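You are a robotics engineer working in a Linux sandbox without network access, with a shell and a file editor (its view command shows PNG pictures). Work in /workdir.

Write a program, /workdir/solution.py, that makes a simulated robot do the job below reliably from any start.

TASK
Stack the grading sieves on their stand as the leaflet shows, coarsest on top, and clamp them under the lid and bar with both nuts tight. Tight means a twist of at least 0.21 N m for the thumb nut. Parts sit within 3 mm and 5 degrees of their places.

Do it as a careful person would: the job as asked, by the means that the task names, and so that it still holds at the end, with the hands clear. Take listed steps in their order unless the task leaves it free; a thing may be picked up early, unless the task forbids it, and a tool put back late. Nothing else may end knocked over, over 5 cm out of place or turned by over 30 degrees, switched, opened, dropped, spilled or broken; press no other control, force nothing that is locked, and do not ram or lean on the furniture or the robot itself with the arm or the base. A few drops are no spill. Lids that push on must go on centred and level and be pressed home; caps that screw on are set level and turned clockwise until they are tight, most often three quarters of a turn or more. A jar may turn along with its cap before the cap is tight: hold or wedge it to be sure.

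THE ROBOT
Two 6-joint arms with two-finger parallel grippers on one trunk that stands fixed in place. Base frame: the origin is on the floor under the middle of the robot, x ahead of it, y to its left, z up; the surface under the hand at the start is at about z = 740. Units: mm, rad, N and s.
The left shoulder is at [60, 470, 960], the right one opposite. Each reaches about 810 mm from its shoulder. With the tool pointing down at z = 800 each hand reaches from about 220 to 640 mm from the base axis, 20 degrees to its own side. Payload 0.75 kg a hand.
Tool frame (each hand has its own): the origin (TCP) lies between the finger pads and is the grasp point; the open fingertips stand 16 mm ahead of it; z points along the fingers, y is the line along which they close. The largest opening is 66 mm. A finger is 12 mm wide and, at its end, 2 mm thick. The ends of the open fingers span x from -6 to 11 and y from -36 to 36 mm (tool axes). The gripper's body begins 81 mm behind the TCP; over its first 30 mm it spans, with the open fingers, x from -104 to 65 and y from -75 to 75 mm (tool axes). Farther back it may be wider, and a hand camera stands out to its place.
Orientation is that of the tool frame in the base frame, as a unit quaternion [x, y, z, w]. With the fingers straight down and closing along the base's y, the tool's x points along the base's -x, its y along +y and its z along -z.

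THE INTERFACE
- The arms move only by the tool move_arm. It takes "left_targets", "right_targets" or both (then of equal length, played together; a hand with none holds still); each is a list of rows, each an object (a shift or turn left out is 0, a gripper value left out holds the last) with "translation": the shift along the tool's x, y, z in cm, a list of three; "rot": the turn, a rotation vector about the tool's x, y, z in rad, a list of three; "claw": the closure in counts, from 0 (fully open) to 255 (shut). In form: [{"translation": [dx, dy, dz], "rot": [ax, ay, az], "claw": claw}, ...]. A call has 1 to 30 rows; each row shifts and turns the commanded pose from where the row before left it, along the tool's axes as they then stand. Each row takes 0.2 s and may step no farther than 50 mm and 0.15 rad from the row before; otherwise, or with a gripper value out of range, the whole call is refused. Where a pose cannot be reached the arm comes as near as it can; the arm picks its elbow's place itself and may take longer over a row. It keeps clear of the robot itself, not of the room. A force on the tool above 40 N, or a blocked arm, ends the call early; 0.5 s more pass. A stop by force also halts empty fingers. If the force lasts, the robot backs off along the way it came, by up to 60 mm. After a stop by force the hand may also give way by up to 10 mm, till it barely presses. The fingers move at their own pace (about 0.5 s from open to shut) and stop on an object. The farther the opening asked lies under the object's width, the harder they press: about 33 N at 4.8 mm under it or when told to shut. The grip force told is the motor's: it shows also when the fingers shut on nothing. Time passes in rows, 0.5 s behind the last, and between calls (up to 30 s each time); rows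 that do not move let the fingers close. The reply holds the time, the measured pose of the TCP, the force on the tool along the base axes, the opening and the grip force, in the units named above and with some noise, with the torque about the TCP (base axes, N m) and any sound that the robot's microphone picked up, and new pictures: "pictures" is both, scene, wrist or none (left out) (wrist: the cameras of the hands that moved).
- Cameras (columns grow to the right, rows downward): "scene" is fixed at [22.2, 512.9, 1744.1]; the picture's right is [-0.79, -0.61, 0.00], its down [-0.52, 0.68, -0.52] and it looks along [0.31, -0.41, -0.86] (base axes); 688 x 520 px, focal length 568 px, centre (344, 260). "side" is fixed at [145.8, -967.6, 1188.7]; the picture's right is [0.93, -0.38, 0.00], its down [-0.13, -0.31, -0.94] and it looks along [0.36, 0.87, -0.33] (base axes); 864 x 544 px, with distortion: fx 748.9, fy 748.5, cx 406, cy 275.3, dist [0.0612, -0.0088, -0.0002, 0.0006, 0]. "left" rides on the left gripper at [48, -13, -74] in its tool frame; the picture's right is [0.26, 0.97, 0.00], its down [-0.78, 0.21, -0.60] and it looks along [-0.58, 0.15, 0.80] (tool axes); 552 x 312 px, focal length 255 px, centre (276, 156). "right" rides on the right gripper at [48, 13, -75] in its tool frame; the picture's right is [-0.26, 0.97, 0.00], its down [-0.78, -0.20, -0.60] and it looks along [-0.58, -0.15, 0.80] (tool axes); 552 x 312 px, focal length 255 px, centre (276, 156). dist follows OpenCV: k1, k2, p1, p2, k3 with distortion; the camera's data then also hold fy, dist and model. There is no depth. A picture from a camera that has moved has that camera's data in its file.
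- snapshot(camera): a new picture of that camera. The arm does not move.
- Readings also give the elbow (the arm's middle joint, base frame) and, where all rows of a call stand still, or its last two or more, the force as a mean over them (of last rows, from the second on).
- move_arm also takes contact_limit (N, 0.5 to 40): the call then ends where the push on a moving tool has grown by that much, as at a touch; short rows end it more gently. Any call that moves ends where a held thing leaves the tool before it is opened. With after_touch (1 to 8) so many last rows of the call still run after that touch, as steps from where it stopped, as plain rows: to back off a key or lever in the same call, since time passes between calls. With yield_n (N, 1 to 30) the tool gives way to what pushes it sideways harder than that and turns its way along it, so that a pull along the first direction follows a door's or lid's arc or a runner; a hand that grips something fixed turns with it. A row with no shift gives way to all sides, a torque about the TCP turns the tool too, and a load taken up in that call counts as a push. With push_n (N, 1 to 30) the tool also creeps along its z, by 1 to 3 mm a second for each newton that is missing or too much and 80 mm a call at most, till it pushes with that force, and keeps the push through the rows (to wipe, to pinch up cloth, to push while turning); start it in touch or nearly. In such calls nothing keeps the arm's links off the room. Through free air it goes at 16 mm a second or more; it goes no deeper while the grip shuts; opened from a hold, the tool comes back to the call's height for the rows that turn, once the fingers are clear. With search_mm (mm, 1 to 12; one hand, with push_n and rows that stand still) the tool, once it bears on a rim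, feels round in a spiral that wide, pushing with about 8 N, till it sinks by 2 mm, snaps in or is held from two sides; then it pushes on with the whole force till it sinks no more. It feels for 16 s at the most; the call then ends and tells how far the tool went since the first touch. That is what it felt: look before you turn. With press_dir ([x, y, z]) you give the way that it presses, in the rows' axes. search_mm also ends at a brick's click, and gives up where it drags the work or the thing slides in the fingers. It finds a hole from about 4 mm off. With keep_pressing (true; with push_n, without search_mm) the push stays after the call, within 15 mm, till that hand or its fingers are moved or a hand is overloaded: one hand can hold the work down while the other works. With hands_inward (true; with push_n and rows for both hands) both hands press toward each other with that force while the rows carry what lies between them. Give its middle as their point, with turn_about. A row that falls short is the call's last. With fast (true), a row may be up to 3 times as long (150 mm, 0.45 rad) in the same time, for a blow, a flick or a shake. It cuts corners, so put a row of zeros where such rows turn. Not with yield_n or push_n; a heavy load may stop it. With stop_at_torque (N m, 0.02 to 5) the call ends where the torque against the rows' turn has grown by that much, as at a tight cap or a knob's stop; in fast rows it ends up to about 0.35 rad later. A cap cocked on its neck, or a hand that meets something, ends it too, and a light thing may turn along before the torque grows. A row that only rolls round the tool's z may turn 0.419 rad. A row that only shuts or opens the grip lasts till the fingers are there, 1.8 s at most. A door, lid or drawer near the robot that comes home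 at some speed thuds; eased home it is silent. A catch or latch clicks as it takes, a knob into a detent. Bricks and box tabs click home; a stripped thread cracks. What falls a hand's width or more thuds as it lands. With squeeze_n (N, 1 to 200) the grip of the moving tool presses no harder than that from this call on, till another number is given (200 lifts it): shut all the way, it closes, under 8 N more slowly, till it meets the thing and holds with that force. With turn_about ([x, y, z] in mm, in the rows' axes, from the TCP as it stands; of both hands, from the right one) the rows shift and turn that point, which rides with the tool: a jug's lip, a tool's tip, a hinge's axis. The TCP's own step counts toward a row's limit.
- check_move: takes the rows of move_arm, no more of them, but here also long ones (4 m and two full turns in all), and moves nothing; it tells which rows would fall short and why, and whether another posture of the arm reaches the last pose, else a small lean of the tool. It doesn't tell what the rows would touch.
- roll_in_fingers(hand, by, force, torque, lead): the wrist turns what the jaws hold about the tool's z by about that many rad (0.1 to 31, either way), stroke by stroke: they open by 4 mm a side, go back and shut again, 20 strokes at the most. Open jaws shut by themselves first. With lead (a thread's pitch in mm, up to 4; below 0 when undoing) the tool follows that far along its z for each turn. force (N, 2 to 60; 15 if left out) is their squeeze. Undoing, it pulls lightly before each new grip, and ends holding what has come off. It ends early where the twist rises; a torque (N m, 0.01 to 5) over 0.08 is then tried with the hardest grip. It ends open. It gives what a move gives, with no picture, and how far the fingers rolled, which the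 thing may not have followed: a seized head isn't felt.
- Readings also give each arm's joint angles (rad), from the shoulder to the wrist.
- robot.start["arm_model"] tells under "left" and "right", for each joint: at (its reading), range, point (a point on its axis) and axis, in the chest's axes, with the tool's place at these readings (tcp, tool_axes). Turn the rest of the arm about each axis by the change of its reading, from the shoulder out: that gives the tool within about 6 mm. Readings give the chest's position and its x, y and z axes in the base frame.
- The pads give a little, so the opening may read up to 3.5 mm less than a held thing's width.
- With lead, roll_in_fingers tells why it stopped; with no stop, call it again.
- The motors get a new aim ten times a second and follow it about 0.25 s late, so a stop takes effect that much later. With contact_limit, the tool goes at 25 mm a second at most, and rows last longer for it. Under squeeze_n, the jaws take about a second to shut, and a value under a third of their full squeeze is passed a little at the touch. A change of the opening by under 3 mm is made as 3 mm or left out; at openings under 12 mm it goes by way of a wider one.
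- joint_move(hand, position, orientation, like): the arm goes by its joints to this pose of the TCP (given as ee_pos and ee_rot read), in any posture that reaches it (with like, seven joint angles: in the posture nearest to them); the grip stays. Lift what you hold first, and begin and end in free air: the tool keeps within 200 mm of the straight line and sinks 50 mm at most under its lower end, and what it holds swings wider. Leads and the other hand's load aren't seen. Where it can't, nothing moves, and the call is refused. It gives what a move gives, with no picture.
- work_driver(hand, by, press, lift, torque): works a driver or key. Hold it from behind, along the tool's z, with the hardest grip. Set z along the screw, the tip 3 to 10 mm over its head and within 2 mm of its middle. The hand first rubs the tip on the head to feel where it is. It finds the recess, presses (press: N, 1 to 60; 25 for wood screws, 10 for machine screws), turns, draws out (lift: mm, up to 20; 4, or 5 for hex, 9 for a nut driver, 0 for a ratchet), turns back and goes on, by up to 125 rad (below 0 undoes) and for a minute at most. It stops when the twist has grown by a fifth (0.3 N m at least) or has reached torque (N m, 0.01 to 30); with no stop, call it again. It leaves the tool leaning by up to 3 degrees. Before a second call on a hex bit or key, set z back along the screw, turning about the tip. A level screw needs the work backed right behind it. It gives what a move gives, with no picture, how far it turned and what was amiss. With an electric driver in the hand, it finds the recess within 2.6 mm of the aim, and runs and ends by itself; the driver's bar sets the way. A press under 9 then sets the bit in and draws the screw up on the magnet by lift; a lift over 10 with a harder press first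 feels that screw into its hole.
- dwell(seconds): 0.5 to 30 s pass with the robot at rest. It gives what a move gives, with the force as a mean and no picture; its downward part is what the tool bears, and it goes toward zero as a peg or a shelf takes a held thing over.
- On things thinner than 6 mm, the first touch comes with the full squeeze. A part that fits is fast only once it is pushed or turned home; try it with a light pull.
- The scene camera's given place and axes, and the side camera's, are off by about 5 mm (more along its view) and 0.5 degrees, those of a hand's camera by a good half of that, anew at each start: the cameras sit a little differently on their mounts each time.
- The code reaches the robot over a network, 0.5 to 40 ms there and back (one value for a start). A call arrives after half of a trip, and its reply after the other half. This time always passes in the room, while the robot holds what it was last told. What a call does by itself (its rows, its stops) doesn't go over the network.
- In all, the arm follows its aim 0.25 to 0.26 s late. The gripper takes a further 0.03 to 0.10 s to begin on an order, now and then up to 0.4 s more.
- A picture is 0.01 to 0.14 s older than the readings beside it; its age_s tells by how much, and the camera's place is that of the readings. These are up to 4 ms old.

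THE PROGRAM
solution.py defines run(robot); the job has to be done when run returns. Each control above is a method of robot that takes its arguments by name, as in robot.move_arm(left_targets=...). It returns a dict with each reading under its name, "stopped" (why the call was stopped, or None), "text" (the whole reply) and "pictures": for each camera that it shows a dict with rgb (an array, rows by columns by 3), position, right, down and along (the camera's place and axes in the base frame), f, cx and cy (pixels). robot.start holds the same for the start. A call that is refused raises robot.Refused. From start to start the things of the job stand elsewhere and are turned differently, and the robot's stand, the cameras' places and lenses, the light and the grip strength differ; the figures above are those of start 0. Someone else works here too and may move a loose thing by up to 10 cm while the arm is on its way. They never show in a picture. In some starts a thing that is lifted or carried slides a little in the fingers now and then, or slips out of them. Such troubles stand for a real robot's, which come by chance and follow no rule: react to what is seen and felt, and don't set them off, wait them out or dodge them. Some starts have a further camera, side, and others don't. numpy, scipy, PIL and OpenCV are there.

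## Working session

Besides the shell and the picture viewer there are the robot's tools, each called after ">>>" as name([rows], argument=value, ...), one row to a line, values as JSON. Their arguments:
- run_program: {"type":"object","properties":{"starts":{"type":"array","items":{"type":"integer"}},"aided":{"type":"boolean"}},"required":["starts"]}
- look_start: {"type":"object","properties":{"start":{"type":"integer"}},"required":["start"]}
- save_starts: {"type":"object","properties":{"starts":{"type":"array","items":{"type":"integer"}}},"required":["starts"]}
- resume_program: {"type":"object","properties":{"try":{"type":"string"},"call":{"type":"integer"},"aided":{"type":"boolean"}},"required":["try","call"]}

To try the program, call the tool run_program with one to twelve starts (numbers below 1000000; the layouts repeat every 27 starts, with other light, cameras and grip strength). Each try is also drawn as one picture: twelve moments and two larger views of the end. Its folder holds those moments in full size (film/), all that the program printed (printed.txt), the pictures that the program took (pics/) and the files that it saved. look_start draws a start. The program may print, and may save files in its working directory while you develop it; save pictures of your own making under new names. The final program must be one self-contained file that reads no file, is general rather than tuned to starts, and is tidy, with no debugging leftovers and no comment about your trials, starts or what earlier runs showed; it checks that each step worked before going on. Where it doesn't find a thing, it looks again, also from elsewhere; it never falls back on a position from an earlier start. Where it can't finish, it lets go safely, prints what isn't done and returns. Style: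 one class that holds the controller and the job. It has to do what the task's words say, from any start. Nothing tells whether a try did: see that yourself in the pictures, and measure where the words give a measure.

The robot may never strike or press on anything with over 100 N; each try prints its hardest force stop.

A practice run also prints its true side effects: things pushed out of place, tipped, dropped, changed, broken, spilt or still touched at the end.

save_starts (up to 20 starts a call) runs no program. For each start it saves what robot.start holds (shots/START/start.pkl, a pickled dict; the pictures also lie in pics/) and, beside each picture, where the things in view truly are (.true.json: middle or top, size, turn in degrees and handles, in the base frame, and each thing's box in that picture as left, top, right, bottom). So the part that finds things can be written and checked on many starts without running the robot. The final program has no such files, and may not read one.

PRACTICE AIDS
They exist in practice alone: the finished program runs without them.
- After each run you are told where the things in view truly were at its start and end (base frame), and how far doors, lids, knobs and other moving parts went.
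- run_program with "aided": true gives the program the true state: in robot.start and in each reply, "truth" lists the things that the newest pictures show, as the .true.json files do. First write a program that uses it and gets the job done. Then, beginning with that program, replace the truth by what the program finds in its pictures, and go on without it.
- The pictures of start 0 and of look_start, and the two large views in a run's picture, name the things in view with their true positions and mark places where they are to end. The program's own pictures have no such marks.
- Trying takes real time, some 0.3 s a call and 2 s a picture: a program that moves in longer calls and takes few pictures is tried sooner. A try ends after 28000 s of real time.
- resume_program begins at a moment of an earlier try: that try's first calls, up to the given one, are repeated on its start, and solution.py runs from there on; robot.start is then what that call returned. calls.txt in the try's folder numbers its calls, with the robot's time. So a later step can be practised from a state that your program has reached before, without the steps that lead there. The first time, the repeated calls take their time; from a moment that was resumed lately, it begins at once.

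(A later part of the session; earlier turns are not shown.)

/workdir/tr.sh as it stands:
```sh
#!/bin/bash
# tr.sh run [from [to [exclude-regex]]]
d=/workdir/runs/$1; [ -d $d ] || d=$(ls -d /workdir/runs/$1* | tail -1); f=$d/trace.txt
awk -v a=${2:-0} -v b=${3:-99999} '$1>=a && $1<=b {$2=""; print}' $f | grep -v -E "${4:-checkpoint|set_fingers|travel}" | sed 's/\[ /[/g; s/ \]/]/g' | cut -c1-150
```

>>> run_program(starts=[23,25,29,30,34,36,39,41,43,45,46,47], aided=true)

```text
start 23: the program ran to its end; ended at 1154 s after 680 calls; force stops 0; side effects: none; picture: runs/026_start23/film.png
truly, at the start (base frame, mm): sieve stand middle [519.0, 13.0, 854.0], turned -85.0 degrees; catch pan middle [522.0, -195.0, 762.0], turned 31.0 degrees; grading sieve middle [374.0, 364.0, 762.0], turned -98.0 degrees; grading sieve middle [430.0, -377.0, 762.0], turned -87.0 degrees; grading sieve middle [638.0, 449.0, 761.0], turned 8.0 degrees; grading sieve middle [342.0, 1.0, 754.0], turned 126.0 degrees; grading sieve middle [368.0, 156.0, 759.0], turned -172.0 degrees; grading sieve middle [560.0, 267.0, 762.0], turned -90.0 degrees; sieve lid middle [598.0, -404.0, 760.0], turned -152.0 degrees; clamp bar middle [326.0, -315.0, 760.0], turned -87.0 degrees; thumb nut middle [323.0, 272.0, 756.0], turned -29.0 degrees; thumb nut middle [518.0, 162.0, 748.0], turned -170.0 degrees; parts board middle [461.0, -307.0, 747.0], turned -87.0 degrees; parts board middle [460.0, 335.0, 744.0], turned -90.0 degrees; leaflet middle [746.0, 18.0, 873.0], turned -90.0 degrees
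truly, at the end (base frame, mm): sieve stand middle [406.0, 10.0, 854.0], turned -94.0 degrees; catch pan middle [406.0, 11.0, 774.0], turned 124.0 degrees; grading sieve middle [405.0, 11.0, 796.0], turned 161.0 degrees; grading sieve middle [405.0, 11.0, 818.0], turned 11.0 degrees; grading sieve middle [405.0, 11.0, 840.0], turned -2.0 degrees; grading sieve middle [405.0, 10.0, 862.0], turned -173.0 degrees; grading sieve middle [405.0, 10.0, 884.0], turned 135.0 degrees; grading sieve middle [406.0, 10.0, 906.0], turned -104.0 degrees; sieve lid middle [406.0, 9.0, 927.0], turned -68.0 degrees; clamp bar middle [405.0, 9.0, 946.0], turned -94.0 degrees; thumb nut middle [411.0, 82.0, 959.0], turned -67.0 degrees; thumb nut middle [401.0, -62.0, 959.0], turned -136.0 degrees; parts board middle [460.0, 335.0, 744.0], turned -90.0 degrees; parts board middle [461.0, -307.0, 747.0], turned -87.0 degrees
Setback: the orange was not at its place
The sieves are stacked and clamped.
real 1693 s cpu 94 s

start 25: the program ran to its end; ended at 1136 s after 645 calls; force stops 0; side effects: none; picture: runs/026_start25/film.png
truly, at the start (base frame, mm): sieve stand middle [540.0, 53.0, 854.0], turned -154.0 degrees; catch pan middle [459.0, -174.0, 762.0], turned -103.0 degrees; grading sieve middle [453.0, 517.0, 762.0], turned -110.0 degrees; grading sieve middle [472.0, -371.0, 762.0], turned 80.0 degrees; grading sieve middle [696.0, 456.0, 761.0], turned -93.0 degrees; grading sieve middle [607.0, -196.0, 762.0], turned -89.0 degrees; grading sieve middle [480.0, 267.0, 762.0], turned 128.0 degrees; grading sieve middle [616.0, 300.0, 762.0], turned -90.0 degrees; sieve lid middle [624.0, -412.0, 760.0], turned 82.0 degrees; clamp bar middle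 [373.0, -268.0, 760.0], turned -89.0 degrees; thumb nut middle [314.0, 362.0, 748.0], turned -147.0 degrees; thumb nut middle [379.0, 89.0, 748.0], turned 43.0 degrees; parts board middle [508.0, -266.0, 747.0], turned -89.0 degrees
truly, at the end (base frame, mm): sieve stand middle [404.0, -6.0, 854.0], turned 96.0 degrees; catch pan middle [405.0, -6.0, 774.0], turned -136.0 degrees; grading sieve middle [405.0, -6.0, 796.0], turned 154.0 degrees; grading sieve middle [406.0, -6.0, 818.0], turned -176.0 degrees; grading sieve middle [406.0, -5.0, 840.0], turned -97.0 degrees; grading sieve middle [406.0, -6.0, 862.0], turned -117.0 degrees; grading sieve middle [405.0, -6.0, 884.0], turned 50.0 degrees; grading sieve middle [405.0, -7.0, 906.0], turned 142.0 degrees; sieve lid middle [404.0, -7.0, 927.0], turned 177.0 degrees; clamp bar middle [404.0, -7.0, 946.0], turned -84.0 degrees; thumb nut middle [397.0, 65.0, 959.0], turned 2.0 degrees; thumb nut middle [412.0, -78.0, 959.0], turned 89.0 degrees; parts board middle [516.0, 368.0, 744.0], turned -90.0 degrees; parts board middle [513.0, -264.0, 747.0], turned -89.0 degrees
Setback: the red was not at its place
The sieves are stacked and clamped.
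real 1726 s cpu 80 s

start 29: the program ran to its end; ended at 1177 s after 691 calls; force stops 0; side effects: none; picture: runs/026_start29/film.png
truly, at the start (base frame, mm): sieve stand middle [516.0, 18.0, 854.0], turned -90.0 degrees; catch pan middle [351.0, -121.0, 760.0], turned 118.0 degrees; grading sieve middle [403.0, 436.0, 762.0], turned 84.0 degrees; grading sieve middle [427.0, -364.0, 762.0], turned -89.0 degrees; grading sieve middle [630.0, 417.0, 761.0], turned -162.0 degrees; grading sieve middle [506.0, -177.0, 762.0], turned 136.0 degrees; grading sieve middle [345.0, 228.0, 762.0], turned -77.0 degrees; grading sieve middle [569.0, 189.0, 762.0], turned 80.0 degrees; sieve lid middle [592.0, -413.0, 760.0], turned 96.0 degrees; clamp bar middle [326.0, -298.0, 760.0], turned -89.0 degrees; thumb nut middle [374.0, 58.0, 748.0], turned -97.0 degrees; thumb nut middle [357.0, 8.0, 748.0], turned -91.0 degrees; parts board middle [461.0, -296.0, 747.0], turned -89.0 degrees; parts board middle [458.0, 309.0, 744.0], turned -88.0 degrees
truly, at the end (base frame, mm): sieve stand middle [402.0, 19.0, 854.0], turned -106.0 degrees; catch pan middle [402.0, 18.0, 774.0], turned -160.0 degrees; grading sieve middle [403.0, 18.0, 796.0], turned -30.0 degrees; grading sieve middle [403.0, 18.0, 818.0], turned -1.0 degrees; grading sieve middle [404.0, 18.0, 840.0], turned 172.0 degrees; grading sieve middle [404.0, 18.0, 862.0], turned -152.0 degrees; grading sieve middle [404.0, 18.0, 884.0], turned 172.0 degrees; grading sieve middle [404.0, 18.0, 906.0], turned 72.0 degrees; sieve lid middle [403.0, 18.0, 927.0], turned 167.0 degrees; clamp bar middle [402.0, 18.0, 946.0], turned -106.0 degrees; thumb nut middle [422.0, 88.0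, 959.0], turned 10.0 degrees; thumb nut middle [382.0, -50.0, 959.0], turned -103.0 degrees; parts board middle [461.0, -296.0, 747.0], turned -89.0 degrees; parts board middle [458.0, 309.0, 744.0], turned -88.0 degrees
Setback: the blue was not at its place
The sieves are stacked and clamped.
real 1722 s cpu 92 s

start 30: the program ran to its end; ended at 1218 s after 676 calls; force stops 0; side effects: none; picture: runs/026_start30/film.png
truly, at the start (base frame, mm): sieve stand middle [446.0, -24.0, 854.0], turned -167.0 degrees; catch pan middle [381.0, -214.0, 762.0], turned -90.0 degrees; grading sieve middle [334.0, 460.0, 762.0], turned 54.0 degrees; grading sieve middle [397.0, -451.0, 760.0], turned -61.0 degrees; grading sieve middle [515.0, 440.0, 762.0], turned -116.0 degrees; grading sieve middle [516.0, -214.0, 762.0], turned -90.0 degrees; grading sieve middle [354.0, 253.0, 762.0], turned -91.0 degrees; grading sieve middle [489.0, 251.0, 762.0], turned -91.0 degrees; sieve lid middle [591.0, -374.0, 759.0], turned -28.0 degrees; clamp bar middle [281.0, -282.0, 760.0], turned -90.0 degrees; thumb nut middle [346.0, 106.0, 748.0], turned 10.0 degrees; thumb nut middle [524.0, 99.0, 748.0], turned -74.0 degrees; parts board middle [416.0, -282.0, 747.0], turned -90.0 degrees; parts board middle [391.0, 321.0, 744.0], turned -91.0 degrees; leaflet middle [696.0, 18.0, 873.0], turned -90.0 degrees
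truly, at the end (base frame, mm): sieve stand middle [364.0, 22.0, 854.0], turned -125.0 degrees; catch pan middle [365.0, 22.0, 774.0], turned -23.0 degrees; grading sieve middle [365.0, 22.0, 796.0], turned -82.0 degrees; grading sieve middle [366.0, 21.0, 818.0], turned 4.0 degrees; grading sieve middle [366.0, 21.0, 840.0], turned 109.0 degrees; grading sieve middle [367.0, 22.0, 862.0], turned -35.0 degrees; grading sieve middle [367.0, 22.0, 884.0], turned 131.0 degrees; grading sieve middle [367.0, 22.0, 906.0], turned 116.0 degrees; sieve lid middle [366.0, 22.0, 927.0], turned 28.0 degrees; clamp bar middle [364.0, 22.0, 946.0], turned -125.0 degrees; thumb nut middle [405.0, 81.0, 959.0], turned -168.0 degrees; thumb nut middle [324.0, -37.0, 959.0], turned -74.0 degrees; parts board middle [391.0, 321.0, 744.0], turned -91.0 degrees; parts board middle [416.0, -282.0, 747.0], turned -90.0 degrees
The sieves are stacked and clamped.
real 1725 s cpu 80 s

start 34: the program ran to its end; ended at 1940 s after 1178 calls; force stops 0; side effects: none; picture: runs/026_start34/film.png
truly, at the start (base frame, mm): sieve stand middle [647.0, 113.0, 854.0], turned -98.0 degrees; catch pan middle [446.0, -11.0, 760.0], turned -109.0 degrees; grading sieve middle [451.0, 580.0, 761.0], turned -156.0 degrees; grading sieve middle [541.0, -294.0, 762.0], turned -128.0 degrees; grading sieve middle [595.0, 528.0, 762.0], turned -15.0 degrees; grading sieve middle [663.0, -121.0, 762.0], turned -92.0 degrees; grading sieve middle [429.0, 251.0, 760.0], turned 95.0 degrees; grading sieve middle [638.0, 357.0, 762.0], turned -53.0 degrees; sieve lid middle [736.0, -293.0, 759.0], turned 27.0 degrees; clamp bar middle [426.0, -181.0, 760.0], turned -92.0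 degrees; thumb nut middle [392.0, 159.0, 748.0], turned -4.0 degrees; thumb nut middle [525.0, 116.0, 748.0], turned 109.0 degrees; parts board middle [561.0, -186.0, 747.0], turned -92.0 degrees
truly, at the end (base frame, mm): sieve stand middle [481.0, 158.0, 854.0], turned -142.0 degrees; catch pan middle [481.0, 158.0, 774.0], turned -97.0 degrees; grading sieve middle [481.0, 158.0, 796.0], turned 46.0 degrees; grading sieve middle [482.0, 158.0, 818.0], turned -1.0 degrees; grading sieve middle [481.0, 158.0, 840.0], turned -153.0 degrees; grading sieve middle [481.0, 159.0, 862.0], turned -115.0 degrees; grading sieve middle [481.0, 159.0, 884.0], turned -129.0 degrees; grading sieve middle [481.0, 159.0, 906.0], turned -75.0 degrees; sieve lid middle [481.0, 159.0, 927.0], turned 47.0 degrees; clamp bar middle [482.0, 158.0, 946.0], turned -142.0 degrees; thumb nut middle [518.0, 300.0, 756.0], turned -3.0 degrees; thumb nut middle [537.0, 202.0, 959.0], turned 62.0 degrees; parts board middle [549.0, 427.0, 744.0], turned -86.0 degrees
Setback: the lid slipped out of the fingers
Setback: the stand does not come within reach
Setback: the stand does not come within reach
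Setback: the stand does not come within reach
Setback: the bar is not at its place
Setback: there is no way to move the second nut
Setback: there is no way to move the second nut
Setback: there is no way to move the second nut
Setback: there is no way to move the second nut
Setback: there is no way to move the second nut
Not done: the second nut is not in place; the second nut is not tight
real 2123 s cpu 176 s

start 36: the program ran to its end; ended at 1046 s after 662 calls; force stops 0; side effects: none; picture: runs/026_start36/film.png
truly, at the start (base frame, mm): sieve stand middle [518.0, 236.0, 854.0], turned 67.0 degrees; catch pan middle [424.0, 8.0, 762.0], turned -93.0 degrees; grading sieve middle [322.0, 594.0, 762.0], turned 77.0 degrees; grading sieve middle [428.0, -162.0, 762.0], turned 28.0 degrees; grading sieve middle [594.0, 719.0, 761.0], turned 62.0 degrees; grading sieve middle [559.0, 1.0, 762.0], turned -93.0 degrees; grading sieve middle [328.0, 258.0, 754.0], turned -135.0 degrees; grading sieve middle [563.0, 492.0, 762.0], turned -90.0 degrees; sieve lid middle [633.0, -172.0, 758.0], turned 179.0 degrees; clamp bar middle [321.0, -55.0, 760.0], turned -93.0 degrees; thumb nut middle [461.0, 459.0, 756.0], turned -119.0 degrees; thumb nut middle [331.0, 484.0, 756.0], turned -90.0 degrees; parts board middle [455.0, -62.0, 747.0], turned -93.0 degrees
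truly, at the end (base frame, mm): sieve stand middle [517.0, 237.0, 854.0], turned 68.0 degrees; catch pan middle [518.0, 236.0, 774.0], turned -62.0 degrees; grading sieve middle [517.0, 237.0, 796.0], turned -40.0 degrees; grading sieve middle [518.0, 237.0, 818.0], turned -171.0 degrees; grading sieve middle [518.0, 237.0, 840.0], turned 9.0 degrees; grading sieve middle [518.0, 236.0, 862.0], turned -64.0 degrees; grading sieve middle [518.0, 236.0, 884.0], turned 57.0 degrees; grading sieve middle [518.0, 236.0, 906.0], turned 145.0 degrees; sieve lid middle [517.0, 236.0, 927.0], turned -127.0 degrees; clamp bar middle [517.0, 237.0, 946.0], turned -112.0 degrees; thumb nut middle [544.0, 304.0, 959.0], turned -100.0 degrees; thumb nut middle [490.0, 170.0, 959.0], turned -131.0 degrees; parts board middle [463.0, 559.0, 744.0], turned -90.0 degrees
The sieves are stacked and clamped.
real 1703 s cpu 77 s

start 39: the program ran to its end; ended at 1670 s after 982 calls; force stops 1, the hardest at 49 N; side effects: none; picture: runs/026_start39/film.png
truly, at the start (base frame, mm): sieve stand middle [523.0, 103.0, 854.0], turned -17.0 degrees; catch pan middle [326.0, 25.0, 754.0], turned 46.0 degrees; grading sieve middle [420.0, 496.0, 762.0], turned 84.0 degrees; grading sieve middle [422.0, -297.0, 762.0], turned -91.0 degrees; grading sieve middle [599.0, 506.0, 762.0], turned -41.0 degrees; grading sieve middle [495.0, -105.0, 762.0], turned 115.0 degrees; grading sieve middle [399.0, 314.0, 762.0], turned 103.0 degrees; grading sieve middle [566.0, 300.0, 762.0], turned -90.0 degrees; sieve lid middle [645.0, -324.0, 758.0], turned -125.0 degrees; clamp bar middle [324.0, -228.0, 760.0], turned -91.0 degrees; thumb nut middle [291.0,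 432.0, 751.0], turned 179.0 degrees; thumb nut middle [347.0, 136.0, 748.0], turned 53.0 degrees; parts board middle [459.0, -230.0, 747.0], turned -91.0 degrees; parts board middle [466.0, 368.0, 744.0], turned -90.0 degrees; leaflet middle [750.0, 77.0, 873.0], turned -91.0 degrees
truly, at the end (base frame, mm): sieve stand middle [378.0, 56.0, 854.0], turned 33.0 degrees; catch pan middle [378.0, 56.0, 774.0], turned 62.0 degrees; grading sieve middle [378.0, 56.0, 796.0], turned -73.0 degrees; grading sieve middle [378.0, 56.0, 818.0], turned 180.0 degrees; grading sieve middle [378.0, 56.0, 840.0], turned 160.0 degrees; grading sieve middle [378.0, 56.0, 862.0], turned -128.0 degrees; grading sieve middle [378.0, 56.0, 884.0], turned -38.0 degrees; grading sieve middle [379.0, 57.0, 906.0], turned 123.0 degrees; sieve lid middle [379.0, 57.0, 927.0], turned 86.0 degrees; clamp bar middle [378.0, 57.0, 946.0], turned 33.0 degrees; thumb nut middle [288.0, 414.0, 756.0], turned 67.0 degrees; thumb nut middle [438.0, 96.0, 959.0], turned 24.0 degrees; parts board middle [465.0, 368.0, 744.0], turned -90.0 degrees; parts board middle [460.0, -230.0, 747.0], turned -91.0 degrees
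Setback: the bar does not go over the stud
Setback: the bar does not go over the stud
Setback: the bar does not go over the stud
Setback: the bar does not go over the stud
Setback: the bar is not at its place
Setback: the bar is not at its place
Setback: the fingers missed the second nut
Setback: the bar is not at its place
Setback: the bar is not at its place
Setback: the second nut was not at its place
Setback: the second nut was not at its place
Setback: the bar is not at its place
Not done: the second nut is not in place; the second nut is not tight
real 2072 s cpu 136 s

start 41: the program ran to its end; ended at 1243 s after 752 calls; force stops 0; side effects: none; picture: runs/026_start41/film.png
truly, at the start (base frame, mm): sieve stand middle [583.0, 140.0, 854.0], turned -99.0 degrees; catch pan middle [460.0, -71.0, 762.0], turned -89.0 degrees; grading sieve middle [397.0, 578.0, 762.0], turned -126.0 degrees; grading sieve middle [524.0, -269.0, 762.0], turned 78.0 degrees; grading sieve middle [672.0, 594.0, 762.0], turned -141.0 degrees; grading sieve middle [595.0, -69.0, 762.0], turned -89.0 degrees; grading sieve middle [471.0, 356.0, 762.0], turned 144.0 degrees; grading sieve middle [616.0, 393.0, 762.0], turned -89.0 degrees; sieve lid middle [676.0, -220.0, 759.0], turned 56.0 degrees; clamp bar middle [361.0, -140.0, 760.0], turned -89.0 degrees; thumb nut middle [448.0, 159.0, 748.0], turned 109.0 degrees; thumb nut middle [352.0, 195.0, 748.0], turned 133.0 degrees; parts board middle [496.0, -138.0, 747.0], turned -89.0 degrees
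truly, at the end (base frame, mm): sieve stand middle [423.0, 188.0, 854.0], turned 175.0 degrees; catch pan middle [423.0, 188.0, 774.0], turned -151.0 degrees; grading sieve middle [423.0, 188.0, 796.0], turned -136.0 degrees; grading sieve middle [423.0, 188.0, 818.0], turned -63.0 degrees; grading sieve middle [424.0, 187.0, 840.0], turned -81.0 degrees; grading sieve middle [424.0, 187.0, 862.0], turned 13.0 degrees; grading sieve middle [424.0, 188.0, 884.0], turned 97.0 degrees; grading sieve middle [424.0, 188.0, 906.0], turned -12.0 degrees; sieve lid middle [424.0, 189.0, 927.0], turned 21.0 degrees; clamp bar middle [422.0, 188.0, 946.0], turned -5.0 degrees; thumb nut middle [351.0, 195.0, 959.0], turned 24.0 degrees; thumb nut middle [495.0, 182.0, 959.0], turned 132.0 degrees; parts board middle [515.0, 460.0, 744.0], turned -89.0 degrees; parts board middle [496.0, -138.0, 747.0], turned -89.0 degrees
The sieves are stacked and clamped.
real 1775 s cpu 96 s

start 43: the program ran to its end; ended at 1463 s after 883 calls; force stops 0; side effects: none; picture: runs/026_start43/film.png
truly, at the start (base frame, mm): sieve stand middle [527.0, 204.0, 854.0], turned -115.0 degrees; catch pan middle [349.0, 181.0, 754.0], turned 12.0 degrees; grading sieve middle [411.0, 661.0, 762.0], turned 88.0 degrees; grading sieve middle [416.0, -266.0, 762.0], turned 36.0 degrees; grading sieve middle [569.0, 644.0, 762.0], turned 7.0 degrees; grading sieve middle [565.0, -50.0, 762.0], turned -93.0 degrees; grading sieve middle [428.0, 390.0, 762.0], turned 81.0 degrees; grading sieve middle [564.0, 425.0, 762.0], turned 94.0 degrees; sieve lid middle [580.0, -204.0, 760.0], turned -11.0 degrees; clamp bar middle [327.0, -107.0, 760.0], turned -93.0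 degrees; thumb nut middle [381.0, 274.0, 748.0], turned -11.0 degrees; thumb nut middle [303.0, 631.0, 756.0], turned -73.0 degrees; parts board middle [462.0, -113.0, 747.0], turned -93.0 degrees
truly, at the end (base frame, mm): sieve stand middle [475.0, 201.0, 854.0], turned -143.0 degrees; catch pan middle [475.0, 201.0, 774.0], turned -144.0 degrees; grading sieve middle [476.0, 201.0, 796.0], turned -54.0 degrees; grading sieve middle [476.0, 200.0, 818.0], turned 56.0 degrees; grading sieve middle [476.0, 200.0, 840.0], turned -165.0 degrees; grading sieve middle [475.0, 199.0, 862.0], turned -54.0 degrees; grading sieve middle [475.0, 199.0, 884.0], turned -84.0 degrees; grading sieve middle [475.0, 200.0, 906.0], turned -33.0 degrees; sieve lid middle [475.0, 201.0, 927.0], turned 117.0 degrees; clamp bar middle [477.0, 201.0, 946.0], turned 37.0 degrees; thumb nut middle [533.0, 244.0, 959.0], turned 88.0 degrees; thumb nut middle [418.0, 158.0, 959.0], turned 88.0 degrees; parts board middle [466.0, 518.0, 744.0], turned -90.0 degrees
Setback: the first nut does not go over the stud
Setback: the first nut does not go over the stud
Setback: the first nut does not go over the stud
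The sieves are stacked and clamped.
real 2106 s cpu 108 s

start 45: the program ran to its end; ended at 1235 s after 757 calls; force stops 0; side effects: none; picture: runs/026_start45/film.png
truly, at the start (base frame, mm): sieve stand middle [544.0, 173.0, 854.0], turned 3.0 degrees; catch pan middle [370.0, 66.0, 754.0], turned -101.0 degrees; grading sieve middle [469.0, 564.0, 762.0], turned -88.0 degrees; grading sieve middle [453.0, -295.0, 762.0], turned 26.0 degrees; grading sieve middle [618.0, 666.0, 761.0], turned -148.0 degrees; grading sieve middle [603.0, -60.0, 762.0], turned 71.0 degrees; grading sieve middle [380.0, 425.0, 762.0], turned 59.0 degrees; grading sieve middle [608.0, 432.0, 762.0], turned -88.0 degrees; sieve lid middle [602.0, -272.0, 760.0], turned -63.0 degrees; clamp bar middle [362.0, -153.0, 760.0], turned -91.0 degrees; thumb nut middle [366.0, 262.0, 748.0], turned 88.0 degrees; thumb nut middle [389.0, 202.0, 748.0], turned -10.0 degrees; parts board middle [497.0, -154.0, 747.0], turned -91.0 degrees; parts board middle [506.0, 497.0, 744.0], turned -88.0 degrees
truly, at the end (base frame, mm): sieve stand middle [432.0, 229.0, 854.0], turned -26.0 degrees; catch pan middle [433.0, 229.0, 774.0], turned -132.0 degrees; grading sieve middle [433.0, 229.0, 796.0], turned -130.0 degrees; grading sieve middle [433.0, 229.0, 818.0], turned -62.0 degrees; grading sieve middle [433.0, 230.0, 840.0], turned -109.0 degrees; grading sieve middle [434.0, 230.0, 862.0], turned 176.0 degrees; grading sieve middle [434.0, 230.0, 884.0], turned 41.0 degrees; grading sieve middle [434.0, 231.0, 906.0], turned -114.0 degrees; sieve lid middle [434.0, 231.0, 927.0], turned 138.0 degrees; clamp bar middle [433.0, 229.0, 946.0], turned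 -26.0 degrees; thumb nut middle [497.0, 197.0, 959.0], turned 150.0 degrees; thumb nut middle [367.0, 260.0, 959.0], turned -46.0 degrees; parts board middle [506.0, 497.0, 744.0], turned -88.0 degrees; parts board middle [497.0, -154.0, 747.0], turned -90.0 degrees
The sieves are stacked and clamped.
real 1820 s cpu 114 s

start 46: the program ran to its end; ended at 1239 s after 737 calls; force stops 0; side effects: none; picture: runs/026_start46/film.png
truly, at the start (base frame, mm): sieve stand middle [536.0, 28.0, 854.0], turned -34.0 degrees; catch pan middle [468.0, -208.0, 762.0], turned -87.0 degrees; grading sieve middle [398.0, 455.0, 762.0], turned -57.0 degrees; grading sieve middle [475.0, -344.0, 762.0], turned -87.0 degrees; grading sieve middle [545.0, 399.0, 762.0], turned 69.0 degrees; grading sieve middle [604.0, -167.0, 762.0], turned -24.0 degrees; grading sieve middle [472.0, 246.0, 762.0], turned -87.0 degrees; grading sieve middle [607.0, 254.0, 762.0], turned -87.0 degrees; sieve lid middle [667.0, -420.0, 760.0], turned 85.0 degrees; clamp bar middle [372.0, -281.0, 760.0], turned -87.0 degrees; thumb nut middle [665.0, 346.0, 756.0], turned -140.0 degrees; thumb nut middle [366.0, 79.0, 748.0], turned 62.0 degrees; parts board middle [503.0, 316.0, 744.0], turned -87.0 degrees; parts board middle [507.0, -274.0, 747.0], turned -87.0 degrees
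truly, at the end (base frame, mm): sieve stand middle [405.0, -7.0, 854.0], turned -86.0 degrees; catch pan middle [405.0, -7.0, 774.0], turned 18.0 degrees; grading sieve middle [405.0, -6.0, 796.0], turned -156.0 degrees; grading sieve middle [406.0, -7.0, 818.0], turned 18.0 degrees; grading sieve middle [405.0, -6.0, 840.0], turned -27.0 degrees; grading sieve middle [406.0, -7.0, 862.0], turned -11.0 degrees; grading sieve middle [406.0, -7.0, 884.0], turned 176.0 degrees; grading sieve middle [406.0, -8.0, 906.0], turned -84.0 degrees; sieve lid middle [407.0, -7.0, 927.0], turned 178.0 degrees; clamp bar middle [406.0, -8.0, 946.0], turned -86.0 degrees; thumb nut middle [400.0, 65.0, 959.0], turned 116.0 degrees; thumb nut middle [411.0, -79.0, 959.0], turned 70.0 degrees; parts board middle [503.0, 317.0, 744.0], turned -87.0 degrees; parts board middle [507.0, -274.0, 747.0], turned -87.0 degrees
Setback: the bar slipped out of the fingers
The sieves are stacked and clamped.
real 1838 s cpu 84 s

start 47: the program ran to its end; ended at 1207 s after 700 calls; force stops 1, the hardest at 40 N; side effects: none; picture: runs/026_start47/film.png
truly, at the start (base frame, mm): sieve stand middle [519.0, -6.0, 854.0], turned -80.0 degrees; catch pan middle [412.0, -231.0, 762.0], turned -88.0 degrees; grading sieve middle [301.0, 409.0, 762.0], turned 62.0 degrees; grading sieve middle [352.0, -30.0, 754.0], turned 34.0 degrees; grading sieve middle [555.0, 434.0, 762.0], turned -81.0 degrees; grading sieve middle [547.0, -226.0, 762.0], turned -88.0 degrees; grading sieve middle [403.0, 272.0, 762.0], turned -90.0 degrees; grading sieve middle [538.0, 271.0, 762.0], turned -90.0 degrees; sieve lid middle [504.0, -413.0, 760.0], turned -90.0 degrees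; clamp bar middle [314.0, -302.0, 760.0], turned -88.0 degrees; thumb nut middle [397.0, 98.0, 748.0], turned -85.0 degrees; thumb nut middle [454.0, 406.0, 756.0], turned 100.0 degrees; parts board middle [449.0, -297.0, 747.0], turned -88.0 degrees
truly, at the end (base frame, mm): sieve stand middle [407.0, -10.0, 854.0], turned -87.0 degrees; catch pan middle [408.0, -10.0, 774.0], turned -16.0 degrees; grading sieve middle [408.0, -9.0, 796.0], turned -33.0 degrees; grading sieve middle [407.0, -9.0, 818.0], turned 114.0 degrees; grading sieve middle [408.0, -9.0, 840.0], turned -180.0 degrees; grading sieve middle [408.0, -9.0, 862.0], turned -18.0 degrees; grading sieve middle [408.0, -9.0, 884.0], turned 169.0 degrees; grading sieve middle [408.0, -9.0, 906.0], turned 137.0 degrees; sieve lid middle [407.0, -9.0, 927.0], turned -42.0 degrees; clamp bar middle [407.0, -10.0, 946.0], turned -87.0 degrees; thumb nut middle [411.0, -81.0, 959.0], turned 136.0 degrees; thumb nut middle [403.0, 62.0, 959.0], turned -53.0 degrees; parts board middle [438.0, 340.0, 744.0], turned -90.0 degrees; parts board middle [449.0, -297.0, 747.0], turned -88.0 degrees
Setback: the second nut does not go over the stud
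The sieves are stacked and clamped.
real 1874 s cpu 89 s
```

```bash
cd /workdir; for s in 34 39 43 46 47; do echo == $s; grep '!!\|STOPPED\|SOUND\|REFUSED' runs/026_start$s/trace.txt | grep -v 'roll\|torque' | cut -c1-170; done; python t27.py runs/026* 2>/dev/null | tail -30 || true; cat t27.py
```

```text
== 34
 144  265.2      STOPPED stopped in row 5 (right hand): the held thing left the tool; the commanded pose is now the measured one
 144  267.3      !! grasp RuntimeError('the lid slipped out of the fingers')
 358  616.7   !! draw_stand RuntimeError('the stand does not come within reach')
 483  810.3   !! draw_stand RuntimeError('the stand does not come within reach')
 608 1005.3   !! draw_stand RuntimeError('the stand does not come within reach')
1080 1716.7     STOPPED stopped in row 2 (left hand): it sank and bears again, or is held from two sides; the commanded pose is now the measured one
1166 1890.6    !! see_support RuntimeError('the bar is not at its place')
1172 1901.2    !! shift RuntimeError('there is no way to move the second nut')
1173 1932.1    !! shift RuntimeError('there is no way to move the second nut')
1174 1933.2    !! shift RuntimeError('there is no way to move the second nut')
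1175 1934.3    !! shift RuntimeError('there is no way to move the second nut')
1176 1935.4    !! shift RuntimeError('there is no way to move the second nut')
== 39
 550  921.8    !! slip_on RuntimeError('the bar does not go over the stud')
 590  988.0    !! slip_on RuntimeError('the bar does not go over the stud')
 620 1041.9    !! slip_on RuntimeError('the bar does not go over the stud')
 655 1095.6    !! slip_on RuntimeError('the bar does not go over the stud')
 693 1155.3   !! mount RuntimeError('the bar is not at its place')
 857 1426.7    !! see_support RuntimeError('the bar is not at its place')
 882 1469.6      STOPPED stopped in row 1 (left hand): the force on the tool passed its limit at 49 N (the readings are from after the stop); the commanded pose is now th
 884 1472.4     !! grasp RuntimeError('the fingers missed the second nut')
 889 1482.4    !! see_support RuntimeError('the bar is not at its place')
 898 1497.8    !! see_support RuntimeError('the bar is not at its place')
 939 1581.2    !! take RuntimeError('the second nut was not at its place')
 976 1658.1    !! take RuntimeError('the second nut was not at its place')
 980 1664.8    !! see_support RuntimeError('the bar is not at its place')
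== 43
 582  947.4    !! slip_on RuntimeError('the first nut does not go over the stud')
 615  996.3     STOPPED stopped in row 2 (left hand): it sank and bears again, or is held from two sides; the commanded pose is now the measured one
 628 1013.8     STOPPED stopped in row 2 (left hand): it sank and bears again, or is held from two sides; the commanded pose is now the measured one
 632 1034.9    !! slip_on RuntimeError('the first nut does not go over the stud')
 678 1099.3    !! slip_on RuntimeError('the first nut does not go over the stud')
== 46
 465  772.7     STOPPED stopped in row 6 (right hand): the held thing left the tool; the commanded pose is now the measured one
 465  774.9     !! grasp RuntimeError('the bar slipped out of the fingers')
 503  825.6     STOPPED stopped in row 2 (right hand): it sank and bears again, or is held from two sides; the commanded pose is now the measured one
 512  840.4     STOPPED stopped in row 2 (right hand): it sank and bears again, or is held from two sides; the commanded pose is now the measured one
 549  905.7     STOPPED stopped in row 2 (left hand): it sank and bears again, or is held from two sides; the commanded pose is now the measured one
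 654 1089.3     STOPPED stopped in row 2 (right hand): it sank and bears again, or is held from two sides; the commanded pose is now the measured one
== 47
 480  796.0     STOPPED stopped in row 2 (left hand): it sank and bears again, or is held from two sides; the commanded pose is now the measured one
 488  814.5     STOPPED stopped in row 2 (left hand): it sank and bears again, or is held from two sides; the commanded pose is now the measured one
 492  831.7    !! slip_on RuntimeError('the second nut does not go over the stud')
 499  843.8      STOPPED stopped in row 1 (left hand): the force on the tool passed its limit at 40 N (the readings are from after the stop); the commanded pose is now th
 531  892.1     STOPPED stopped in row 2 (left hand): it sank and bears again, or is held from two sides; the commanded pose is now the measured one
"offsets of the stack from the stand's axis (truth) after each mount"
import rec,sys,numpy as np,glob
for run in sys.argv[1:]:
    L=rec.read(run); tr=open(rec.folder(run)+'/trace.txt').read().split('\n'); f=int(tr[0].split()[0])
    ends=[int(l.split()[0]) for l in tr if 'checkpoint mount' in l or 'checkpoint tighten' in l]+[f+len(L)-1]
    print(run)
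    for n in ends:
        for i in range(n-f,0,-1):
            T=L[i][2].get('truth') if isinstance(L[i][2],dict) else None
            if T and any('stand' in t['name'] for t in T): break
        s=[t for t in T if 'stand' in t['name']][0]; c=np.array(s['centre'])
        S=sorted([t for t in T if np.hypot(*(np.array(t['centre'])-c)[:2])<20 and t is not s],key=lambda t:t['centre'][2])
        print(' ',n,s['centre'][:2],s['yaw'],*['%d:%d,%d'%(t['centre'][2],*(np.array(t['centre'])-c)[:2]) for t in S])
```

```bash
cd /workdir; ./tr.sh 026_start39 505 700 'checkpoint|set_fingers|travel|sight bar .*d\[' | cut -c1-165 | head -130
```

```text
506  sight lid [377. 55.7 913.3] d[-0.2 -0.1 -0.1] t0.6 y-146.0 m0.98 s0.40 err[-1. 1.8 -1.2] T0/86.0
506  sight lid [377. 55.7 913.3] d[-0.2 -0.1 -0.1] t1.1 y-146.0 m0.98 s0.40 err[-0.9 1.9 -1.2] T0/86.0
506  held [0.2 0. 26.2] [0.1 -0.9 -0.3] w 26.9
506  misfit lid -0.9 [0.2 0.3 0.] [0.9 -1.3 -1.4]
506  sway left [0.5 2.5 -0.]
507  sway left [0.8 2. -0.]
508  let_go
510  settle True 0 miss [0.5 -0.3 -2.1] [0.5 0.1 0.2] F [-1.5 2.2 -5.]
511  sight lid [374.9 59.3 913.2] d[-1.7 3.2 -0.] t0.4 y-146.1 m0.92 s0.62 err[-1. 2.4 -1.3] T0/86.0
511  sight lid [374.9 59.3 913.2] d[-1.8 3.2 -0.] t1.2 y-146.2 m0.95 s0.64 err[-0.9 2.4 -1.3] T0/86.0
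511  misfit lid -1.2 [0.2 0.1 0.] [-1.1 2.2 -1.5]
511  centre_lid lid plan(left lean 0 strain 0.0)
511  grasp lid plan(left lean 0 strain 0.0) 0
512  settle True 1 miss [-0.8 0.1 0.1] [0.2 0.1 -0.] F [9.7 -12.6 2.1]
513  settle True 0 miss [-0.2 0.4 0.1] [0.3 0. -0.3] F [-0.1 -0.8 4.2]
516  sight lid [375.4 58.2 913.5] d[-0.1 -0.2 -1.2] t1.1 y-146.2 m0.98 s0.41 err[-1.4 2.4 -1.] T0/86.0
516  held [-0.1 -0. 28.6] [0.2 -0.9 0.2] w 26.9
516  sway left [2. 0. -0.]
517  sway left [1.2 0. -0.]
518  let_go
520  settle True 0 miss [-1.6 0.6 -1.] [0.3 0. -0.] F [-0.7 -0.4 -4.5]
521  sight lid [377.2 59. 912.8] d[0.2 0.2 -0.6] t0.4 y-146.3 m0.95 s0.66 err[-0.8 2.1 -1.7] T0/86.0
521  sight lid [377.1 59. 912.8] d[0.1 0.2 -0.7] t1.2 y-146.3 m0.96 s0.66 err[-0.7 2.1 -1.7] T0/86.0
521  misfit lid -1.5 [0.2 0.1 0.] [1.1 2. -1.8]
521  mount bar
521  see_support bar plan(right lean 30 strain 1.7)
526  sight lid [374.8 61.1 913.3] d[-2.3 2.6 0.6] t0.4 y-146.3 m0.91 s0.85 err[-3.3 4.1 -1.2] T0/86.0
526  sight studs [374.2 59.8 738.] d[-2.5 -1.5 -1.3] t0.0 y-146.1 m0.84 s0.84 err[-3.8 3.9 -1.5] T0/34.0
526  sight studs [374.2 59.8 738.] d[-2.5 -1.5 -1.3] t0.0 y-146.1 m0.84 s0.84 err[-3.8 3.9 -1.5] T0/34.0
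526  sight studs [374.1 59.8 738.1] d[-2.6 -1.6 -1.2] t0.0 y-146.1 m0.83 s0.83 err[-3.9 3.9 -1.4] T0/34.0
526  sight studs [374. 59.7 738.1] d[0.6 0.6 -1.2] t0.0 y-146.1 m0.85 s0.85 err[-3.9 3.8 -1.4] T0/34.0
526  sight studs [374.1 59.8 738.1] d[0.7 0.6 -1.2] t0.0 y-146.1 m0.86 s0.86 err[-3.9 3.8 -1.4] T0/34.0
526  sight studs [374. 59.7 738.2] d[0.6 0.6 -1.1] t0.0 y-146.1 m0.86 s0.86 err[-3.9 3.8 -1.3] T0/34.0
528  sight lid [374.6 61. 913.4] d[-0.2 -0. 0.1] t0.5 y-146.3 m1.00 s0.62 err[-3.5 4.1 -1.1] T0/86.0
528  take bar plan(right lean 30 strain 1.7)
533  grasp bar plan(right lean 30 strain 1.7) 45
535  settle True 2 miss [0.9 0.2 3.2] [0.1 -0.3 -0.] F [-4.3 -3.7 1.9]
541  settle True 5 miss [0.8 -0.6 0.9] [0.2 0.4 -0.2] F [1.5 5.8 6.3]
545  held [-8.7 0.1 27.5] [0.3 29.7 0.3] w 25.4
545  bring bar
547  held [-9. 0.1 27.3] [0.4 30.1 0.4] w 25.4
549  slip_on bar
550  sight bar NONE
550  sight bar NONE
550  sight bar NONE
550  held [-9. 0.1 27.3] [0.4 30.1 0.4] w 25.4
550  !! slip_on RuntimeError('the bar does not go over the stud')
550  recover
551  settle True 0 miss [0.4 1. 3.3] [0.2 -0.3 -0.2] F [0.9 -0.4 -5.4]
551  set_aside
551  set_down [570. -248. 748.]
553  held [-9.4 0.1 28.1] [0.3 29.9 0.3] w 25.4
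554  settle True 0 miss [-0.7 3.8 0.8] [0.4 0.1 0.2] F [-10.6 -2.9 3.5]
555  let_go
557  settle True 0 miss [1.1 1.1 2.9] [0.7 -0.2 -0.1] F [12.5 2.2 -6.]
558  mount bar
558  see_support bar plan(right lean 30 strain 1.8)
561  sight lid [375.4 60.6 913.5] d[0.8 -0.4 0.1] t0.3 y-146.3 m0.94 s0.94 err[-2.7 3.6 -1.] T0/86.0
561  sight studs [374.6 59.3 738.3] d[-1.8 -1.1 -1.2] t0.0 y-146.1 m0.88 s0.88 err[-3.4 3.3 -1.2] T0/34.0
561  sight studs [374.8 59.3 738.2] d[-1.6 -1.1 -1.3] t0.0 y-146.1 m0.90 s0.90 err[-3.2 3.4 -1.3] T0/34.0
561  sight studs [374.7 59.3 738.3] d[-1.7 -1.1 -1.3] t0.0 y-146.1 m0.88 s0.88 err[-3.3 3.4 -1.2] T0/34.0
561  sight studs [374.7 59.3 738.3] d[1.6 1.1 -1.2] t0.0 y-146.1 m0.89 s0.89 err[-3.3 3.3 -1.2] T0/34.0
561  sight studs [374.7 59.3 738.3] d[1.6 1.1 -1.2] t0.0 y-146.1 m0.89 s0.89 err[-3.3 3.3 -1.2] T0/34.0
561  sight studs [374.6 59.3 738.3] d[1.6 1.1 -1.2] t0.0 y-146.1 m0.90 s0.90 err[-3.3 3.3 -1.2] T0/34.0
563  sight lid [374.3 62. 913.1] d[-1.1 1.4 -0.4] t0.5 y-146.2 m1.00 s0.60 err[-3.8 5. -1.4] T0/86.0
563  take bar plan(right lean 30 strain 1.8)
568  grasp bar plan(right lean 30 strain 1.8) 45
569  settle True 1 miss [0.2 -0.3 -0.2] [0.2 0.4 -0.] F [-7.7 -1.8 2.9]
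571  settle True 1 miss [-0.4 0.7 0.] [-0.1 0.4 0.3] F [-7.2 -2.7 2.4]
575  held [-9.9 0.3 28.5] [-0.7 29.6 0.] w 25.4
575  bring bar
577  sight bar NONE
577  held [-9.1 0.4 26.9] [-0.3 30.3 0.4] w 25.4
579  slip_on bar
580  held [-9.1 0.5 26.9] [-0.3 30.3 0.3] w 25.4
584  settle True 4 miss [0.4 0.5 -1.8] [0.2 -0.4 0.2] F [1.5 1.5 -5.]
586  held [-9. 0.4 27.1] [-0.3 31. 0.3] w 25.4
586  misfit bar -4.8 [-0.1 -0.1 0.] [0.5 -1.7 -5.]
588  sight bar NONE
588  sight bar NONE
588  sight bar NONE
588  held [-9. 0.4 27.1] [-0.3 31. 0.3] w 25.4
590  !! slip_on RuntimeError('the bar does not go over the stud')
590  recover
591  settle True 0 miss [0.9 0.5 3.8] [0.4 -0.4 0.] F [0.8 1.6 -5.6]
591  set_aside
591  set_down [498. -290. 748.]
593  held [-3.7 0.9 28.2] [-1.4 41.7 -0.7] w 25.4
595  settle True 1 miss [2.9 1. 0.3] [0.1 -0.2 0.] F [-8.4 0.5 3.]
596  let_go
598  settle True 0 miss [1. 0.9 2.5] [0.3 -0.2 0.3] F [8. 0.8 -6.4]
599  mount bar
599  see_support bar plan(right lean 30 strain 1.8)
602  sight lid [375.2 60.4 913.1] d[0.8 -1.6 0.] t0.3 y-146.2 m0.93 s0.93 err[-2.9 3.4 -1.4] T0/86.0
602  sight studs [374.5 59.2 737.9] d[-1.8 -1.1 -1.2] t0.0 y-146.1 m0.87 s0.87 err[-3.5 3.2 -1.6] T0/34.0
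602  sight studs [374.5 59.2 737.8] d[-1.7 -1. -1.3] t0.0 y-146.1 m0.89 s0.89 err[-3.4 3.3 -1.7] T0/34.0
602  sight studs [374.4 59.1 737.9] d[-1.8 -1.1 -1.2] t0.0 y-146.1 m0.86 s0.86 err[-3.6 3.2 -1.6] T0/34.0
602  sight studs [374.3 59.1 738.] d[1.4 1.1 -1.2] t0.1 y-146.2 m0.86 s0.86 err[-3.6 3.2 -1.5] T0/34.0
602  sight studs [374.4 59.1 737.9] d[1.5 1.1 -1.2] t0.1 y-146.2 m0.86 s0.86 err[-3.6 3.2 -1.6] T0/34.0
602  sight studs [374.3 59.1 738.] d[1.4 1.1 -1.1] t0.1 y-146.1 m0.85 s0.85 err[-3.7 3.1 -1.5] T0/34.0
604  sight lid [374.4 61.5 913.3] d[-0.8 1.1 0.1] t0.5 y-146.2 m1.00 s0.66 err[-3.7 4.5 -1.2] T0/86.0
604  take bar plan(right lean 30 strain 1.8)
609  grasp bar plan(right lean 30 strain 1.8) 45
610  settle True 1 miss [-1.5 0.8 -0.9] [-0.1 0.6 0.3] F [-5.9 -1.2 3.8]
611  settle True 0 miss [-0.2 -0.9 -0.4] [0.1 0.4 0.2] F [-7.5 -0.3 4.2]
615  held [-7.4 0.4 26.8] [-0.3 29.5 -0.2] w 25.4
615  bring bar
617  held [-7.4 0.3 26.6] [-0.2 29.9 -0.2] w 25.4
619  slip_on bar
620  sight bar NONE
620  sight bar NONE
620  sight bar NONE
620  held [-7.4 0.3 26.6] [-0.2 29.9 -0.2] w 25.4
620  !! slip_on RuntimeError('the bar does not go over the stud')
620  recover
621  settle True 0 miss [1.6 0.8 5.2] [0.3 -0.2 0.1] F [0.5 2.6 -6.4]
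621  set_aside
621  set_down [594. -236. 748.]
623  held [-7.4 0.3 26.8] [0.1 29.7 -0.2] w 25.4
629  settle True 5 miss [0.4 1. 0.6] [0.1 0.1 -0.] F [-5.8 -2.6 1.4]
630  let_go
632  settle True 0 miss [2.5 -0.3 2.8] [0.1 -0.3 0.] F [8.5 4.1 -6.3]
633  mount bar
633  see_support bar plan(right lean 30 strain 1.7)
636  sight lid [375. 61. 913.3] d[0.6 -0.4 0.1] t0.3 y-146.2 m0.94 s0.94 err[-3.1 4.1 -1.2] T0/86.0
636  sight studs [374. 59.7 738.3] d[-2. -1.3 -1.1] t0.0 y-146.1 m0.82 s0.82 err[-4. 3.8 -1.2] T0/34.0
636  sight studs [374. 59.7 738.3] d[-2. -1.3 -1.1] t0.0 y-146.1 m0.81 s0.81 err[-4. 3.8 -1.2] T0/34.0
636  sight studs [374.1 59.7 738.2] d[-1.9 -1.2 -1.1] t0.0 y-146.1 m0.83 s0.83 err[-3.9 3.8 -1.3] T0/34.0
636  sight studs [373.9 59.6 738.3] d[1.2 0.9 -1.] t0.0 y-146.1 m0.83 s0.83 err[-4.1 3.7 -1.2] T0/34.0
636  sight studs [373.9 59.6 738.4] d[1.2 0.9 -1.] t0.0 y-146.1 m0.81 s0.81 err[-4.1 3.7 -1.1] T0/34.0
```

```bash
cd /workdir; cat sv.py; cat t26.py
```

```text
"show sights: python sv.py run zoom half call[:name] ...   cyan = guess, magenta = result"
from vt import *
import pickle, zlib
def sights(run):
    f=open(rec.folder(run)+'/sights.pkl','rb'); S=[]
    while True:
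        try: S.append(pickle.load(f))
        except EOFError: return S
def first_call(run): return int(open(rec.folder(run)+'/trace.txt').readline().split()[0])
def kindpart(name,kind): return SimpleNamespace(name=name,kind=kind)
def rebuild(run,L,s,v=None):
    n,name,kind,eye,axes,free,guess,res=s
    i=n-first_call(run)
    while not L[i][2].get('pictures'): i-=1
    cam=min(L[i][2]['pictures'],key=lambda c:np.linalg.norm(L[i][2]['pictures'][c]['position']-eye))
    if v is None:
        v=V(L[0][2] if 'left' in L[0][2]['pictures'] and 'right' in L[0][2]['pictures'] else tools.load(0))
    if 'left_width' in L[i][2]: v.now=L[i][2]
    w=v.develop(L[i][2],cam); w.eye,w.axes=eye,axes; w.free=np.frombuffer(zlib.decompress(free),'u1').reshape(w.free.shape); w.truth=L[i][2].get('truth',[]); w.raw=L[i][2]['pictures'][cam]['rgb']
    return v,w
def show(v,w,part,poses,k,half,text='',gain=1.0):
    im=np.clip(up(w.raw,k)*gain,0,255).astype('u1'); c,_=cv2.findContours(up(w.free,k,cv2.INTER_NEAREST),cv2.RETR_LIST,cv2.CHAIN_APPROX_NONE); cv2.drawContours(im,c,-1,(255,255,0),1)
    for p,col in zip(poses,[(0,255,255),(255,0,255),(0,255,0)]):
        if p is not None: overlay(v,w,part,SimpleNamespace(place=p[0],axes=p[1]),im,k,col)
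    if half:
        u=v.project(w,poses[0][0]+8*UP)[0]; u=np.clip(u,half,np.array([552,312])-half).astype(int); im=im[(u[1]-half)*k:(u[1]+half)*k,(u[0]-half)*k:(u[0]+half)*k]
    return label(im.copy(),text)
if __name__=='__main__':
    run,k,half=sys.argv[1],int(sys.argv[2]),int(sys.argv[3]); L=rec.read(run); S=sights(run); ims=[]
    import os
    for a in sys.argv[4:]:
        n,_,name=a.partition(':')
        for s in [s for s in S if s[0]==int(n) and name in s[1]][-1:]:
            if 1:
                v,w=rebuild(run,L,s); ims.append(show(v,w,kindpart(*s[1:3]),s[6:8],k,half,f'{n} {s[1]}',float(os.environ.get('GAIN',1))))
    save('a',grid(ims,max(1,min(len(ims),(1700 if half else 2300)//ims[0].shape[1]))))
import rec,numpy as np,sys,job
L=rec.read(sys.argv[1]); a=sys.argv[2]
for n in range(int(sys.argv[3]),int(sys.argv[4])):
    nm,k,r=L[n]; T=[(t['centre'],t['tilt']) for t in r.get('truth',[]) if 'nut' in t['name'] and t['centre'][2]>900]; S=[(t['centre'][:2],t['yaw'],t['tilt']) for t in r.get('truth',[]) if 'stand' in t['name']]
    rows=k.get(a+'_targets',[{}]); what='claw%d'%rows[0]['claw'] if 'claw' in rows[0] else 'TURN' if 'stop_at_torque' in k else 'look' if 'pictures' in k else 'back' if len(rows)>8 else 'move'
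    if what not in('look',): print(n,what,r[a+'_ee_pos'],np.round(np.array(r[a+'_joint angles'])[[1,3,4,5]],3).tolist(),r[a+'_ft_force'],*T,*S)
```

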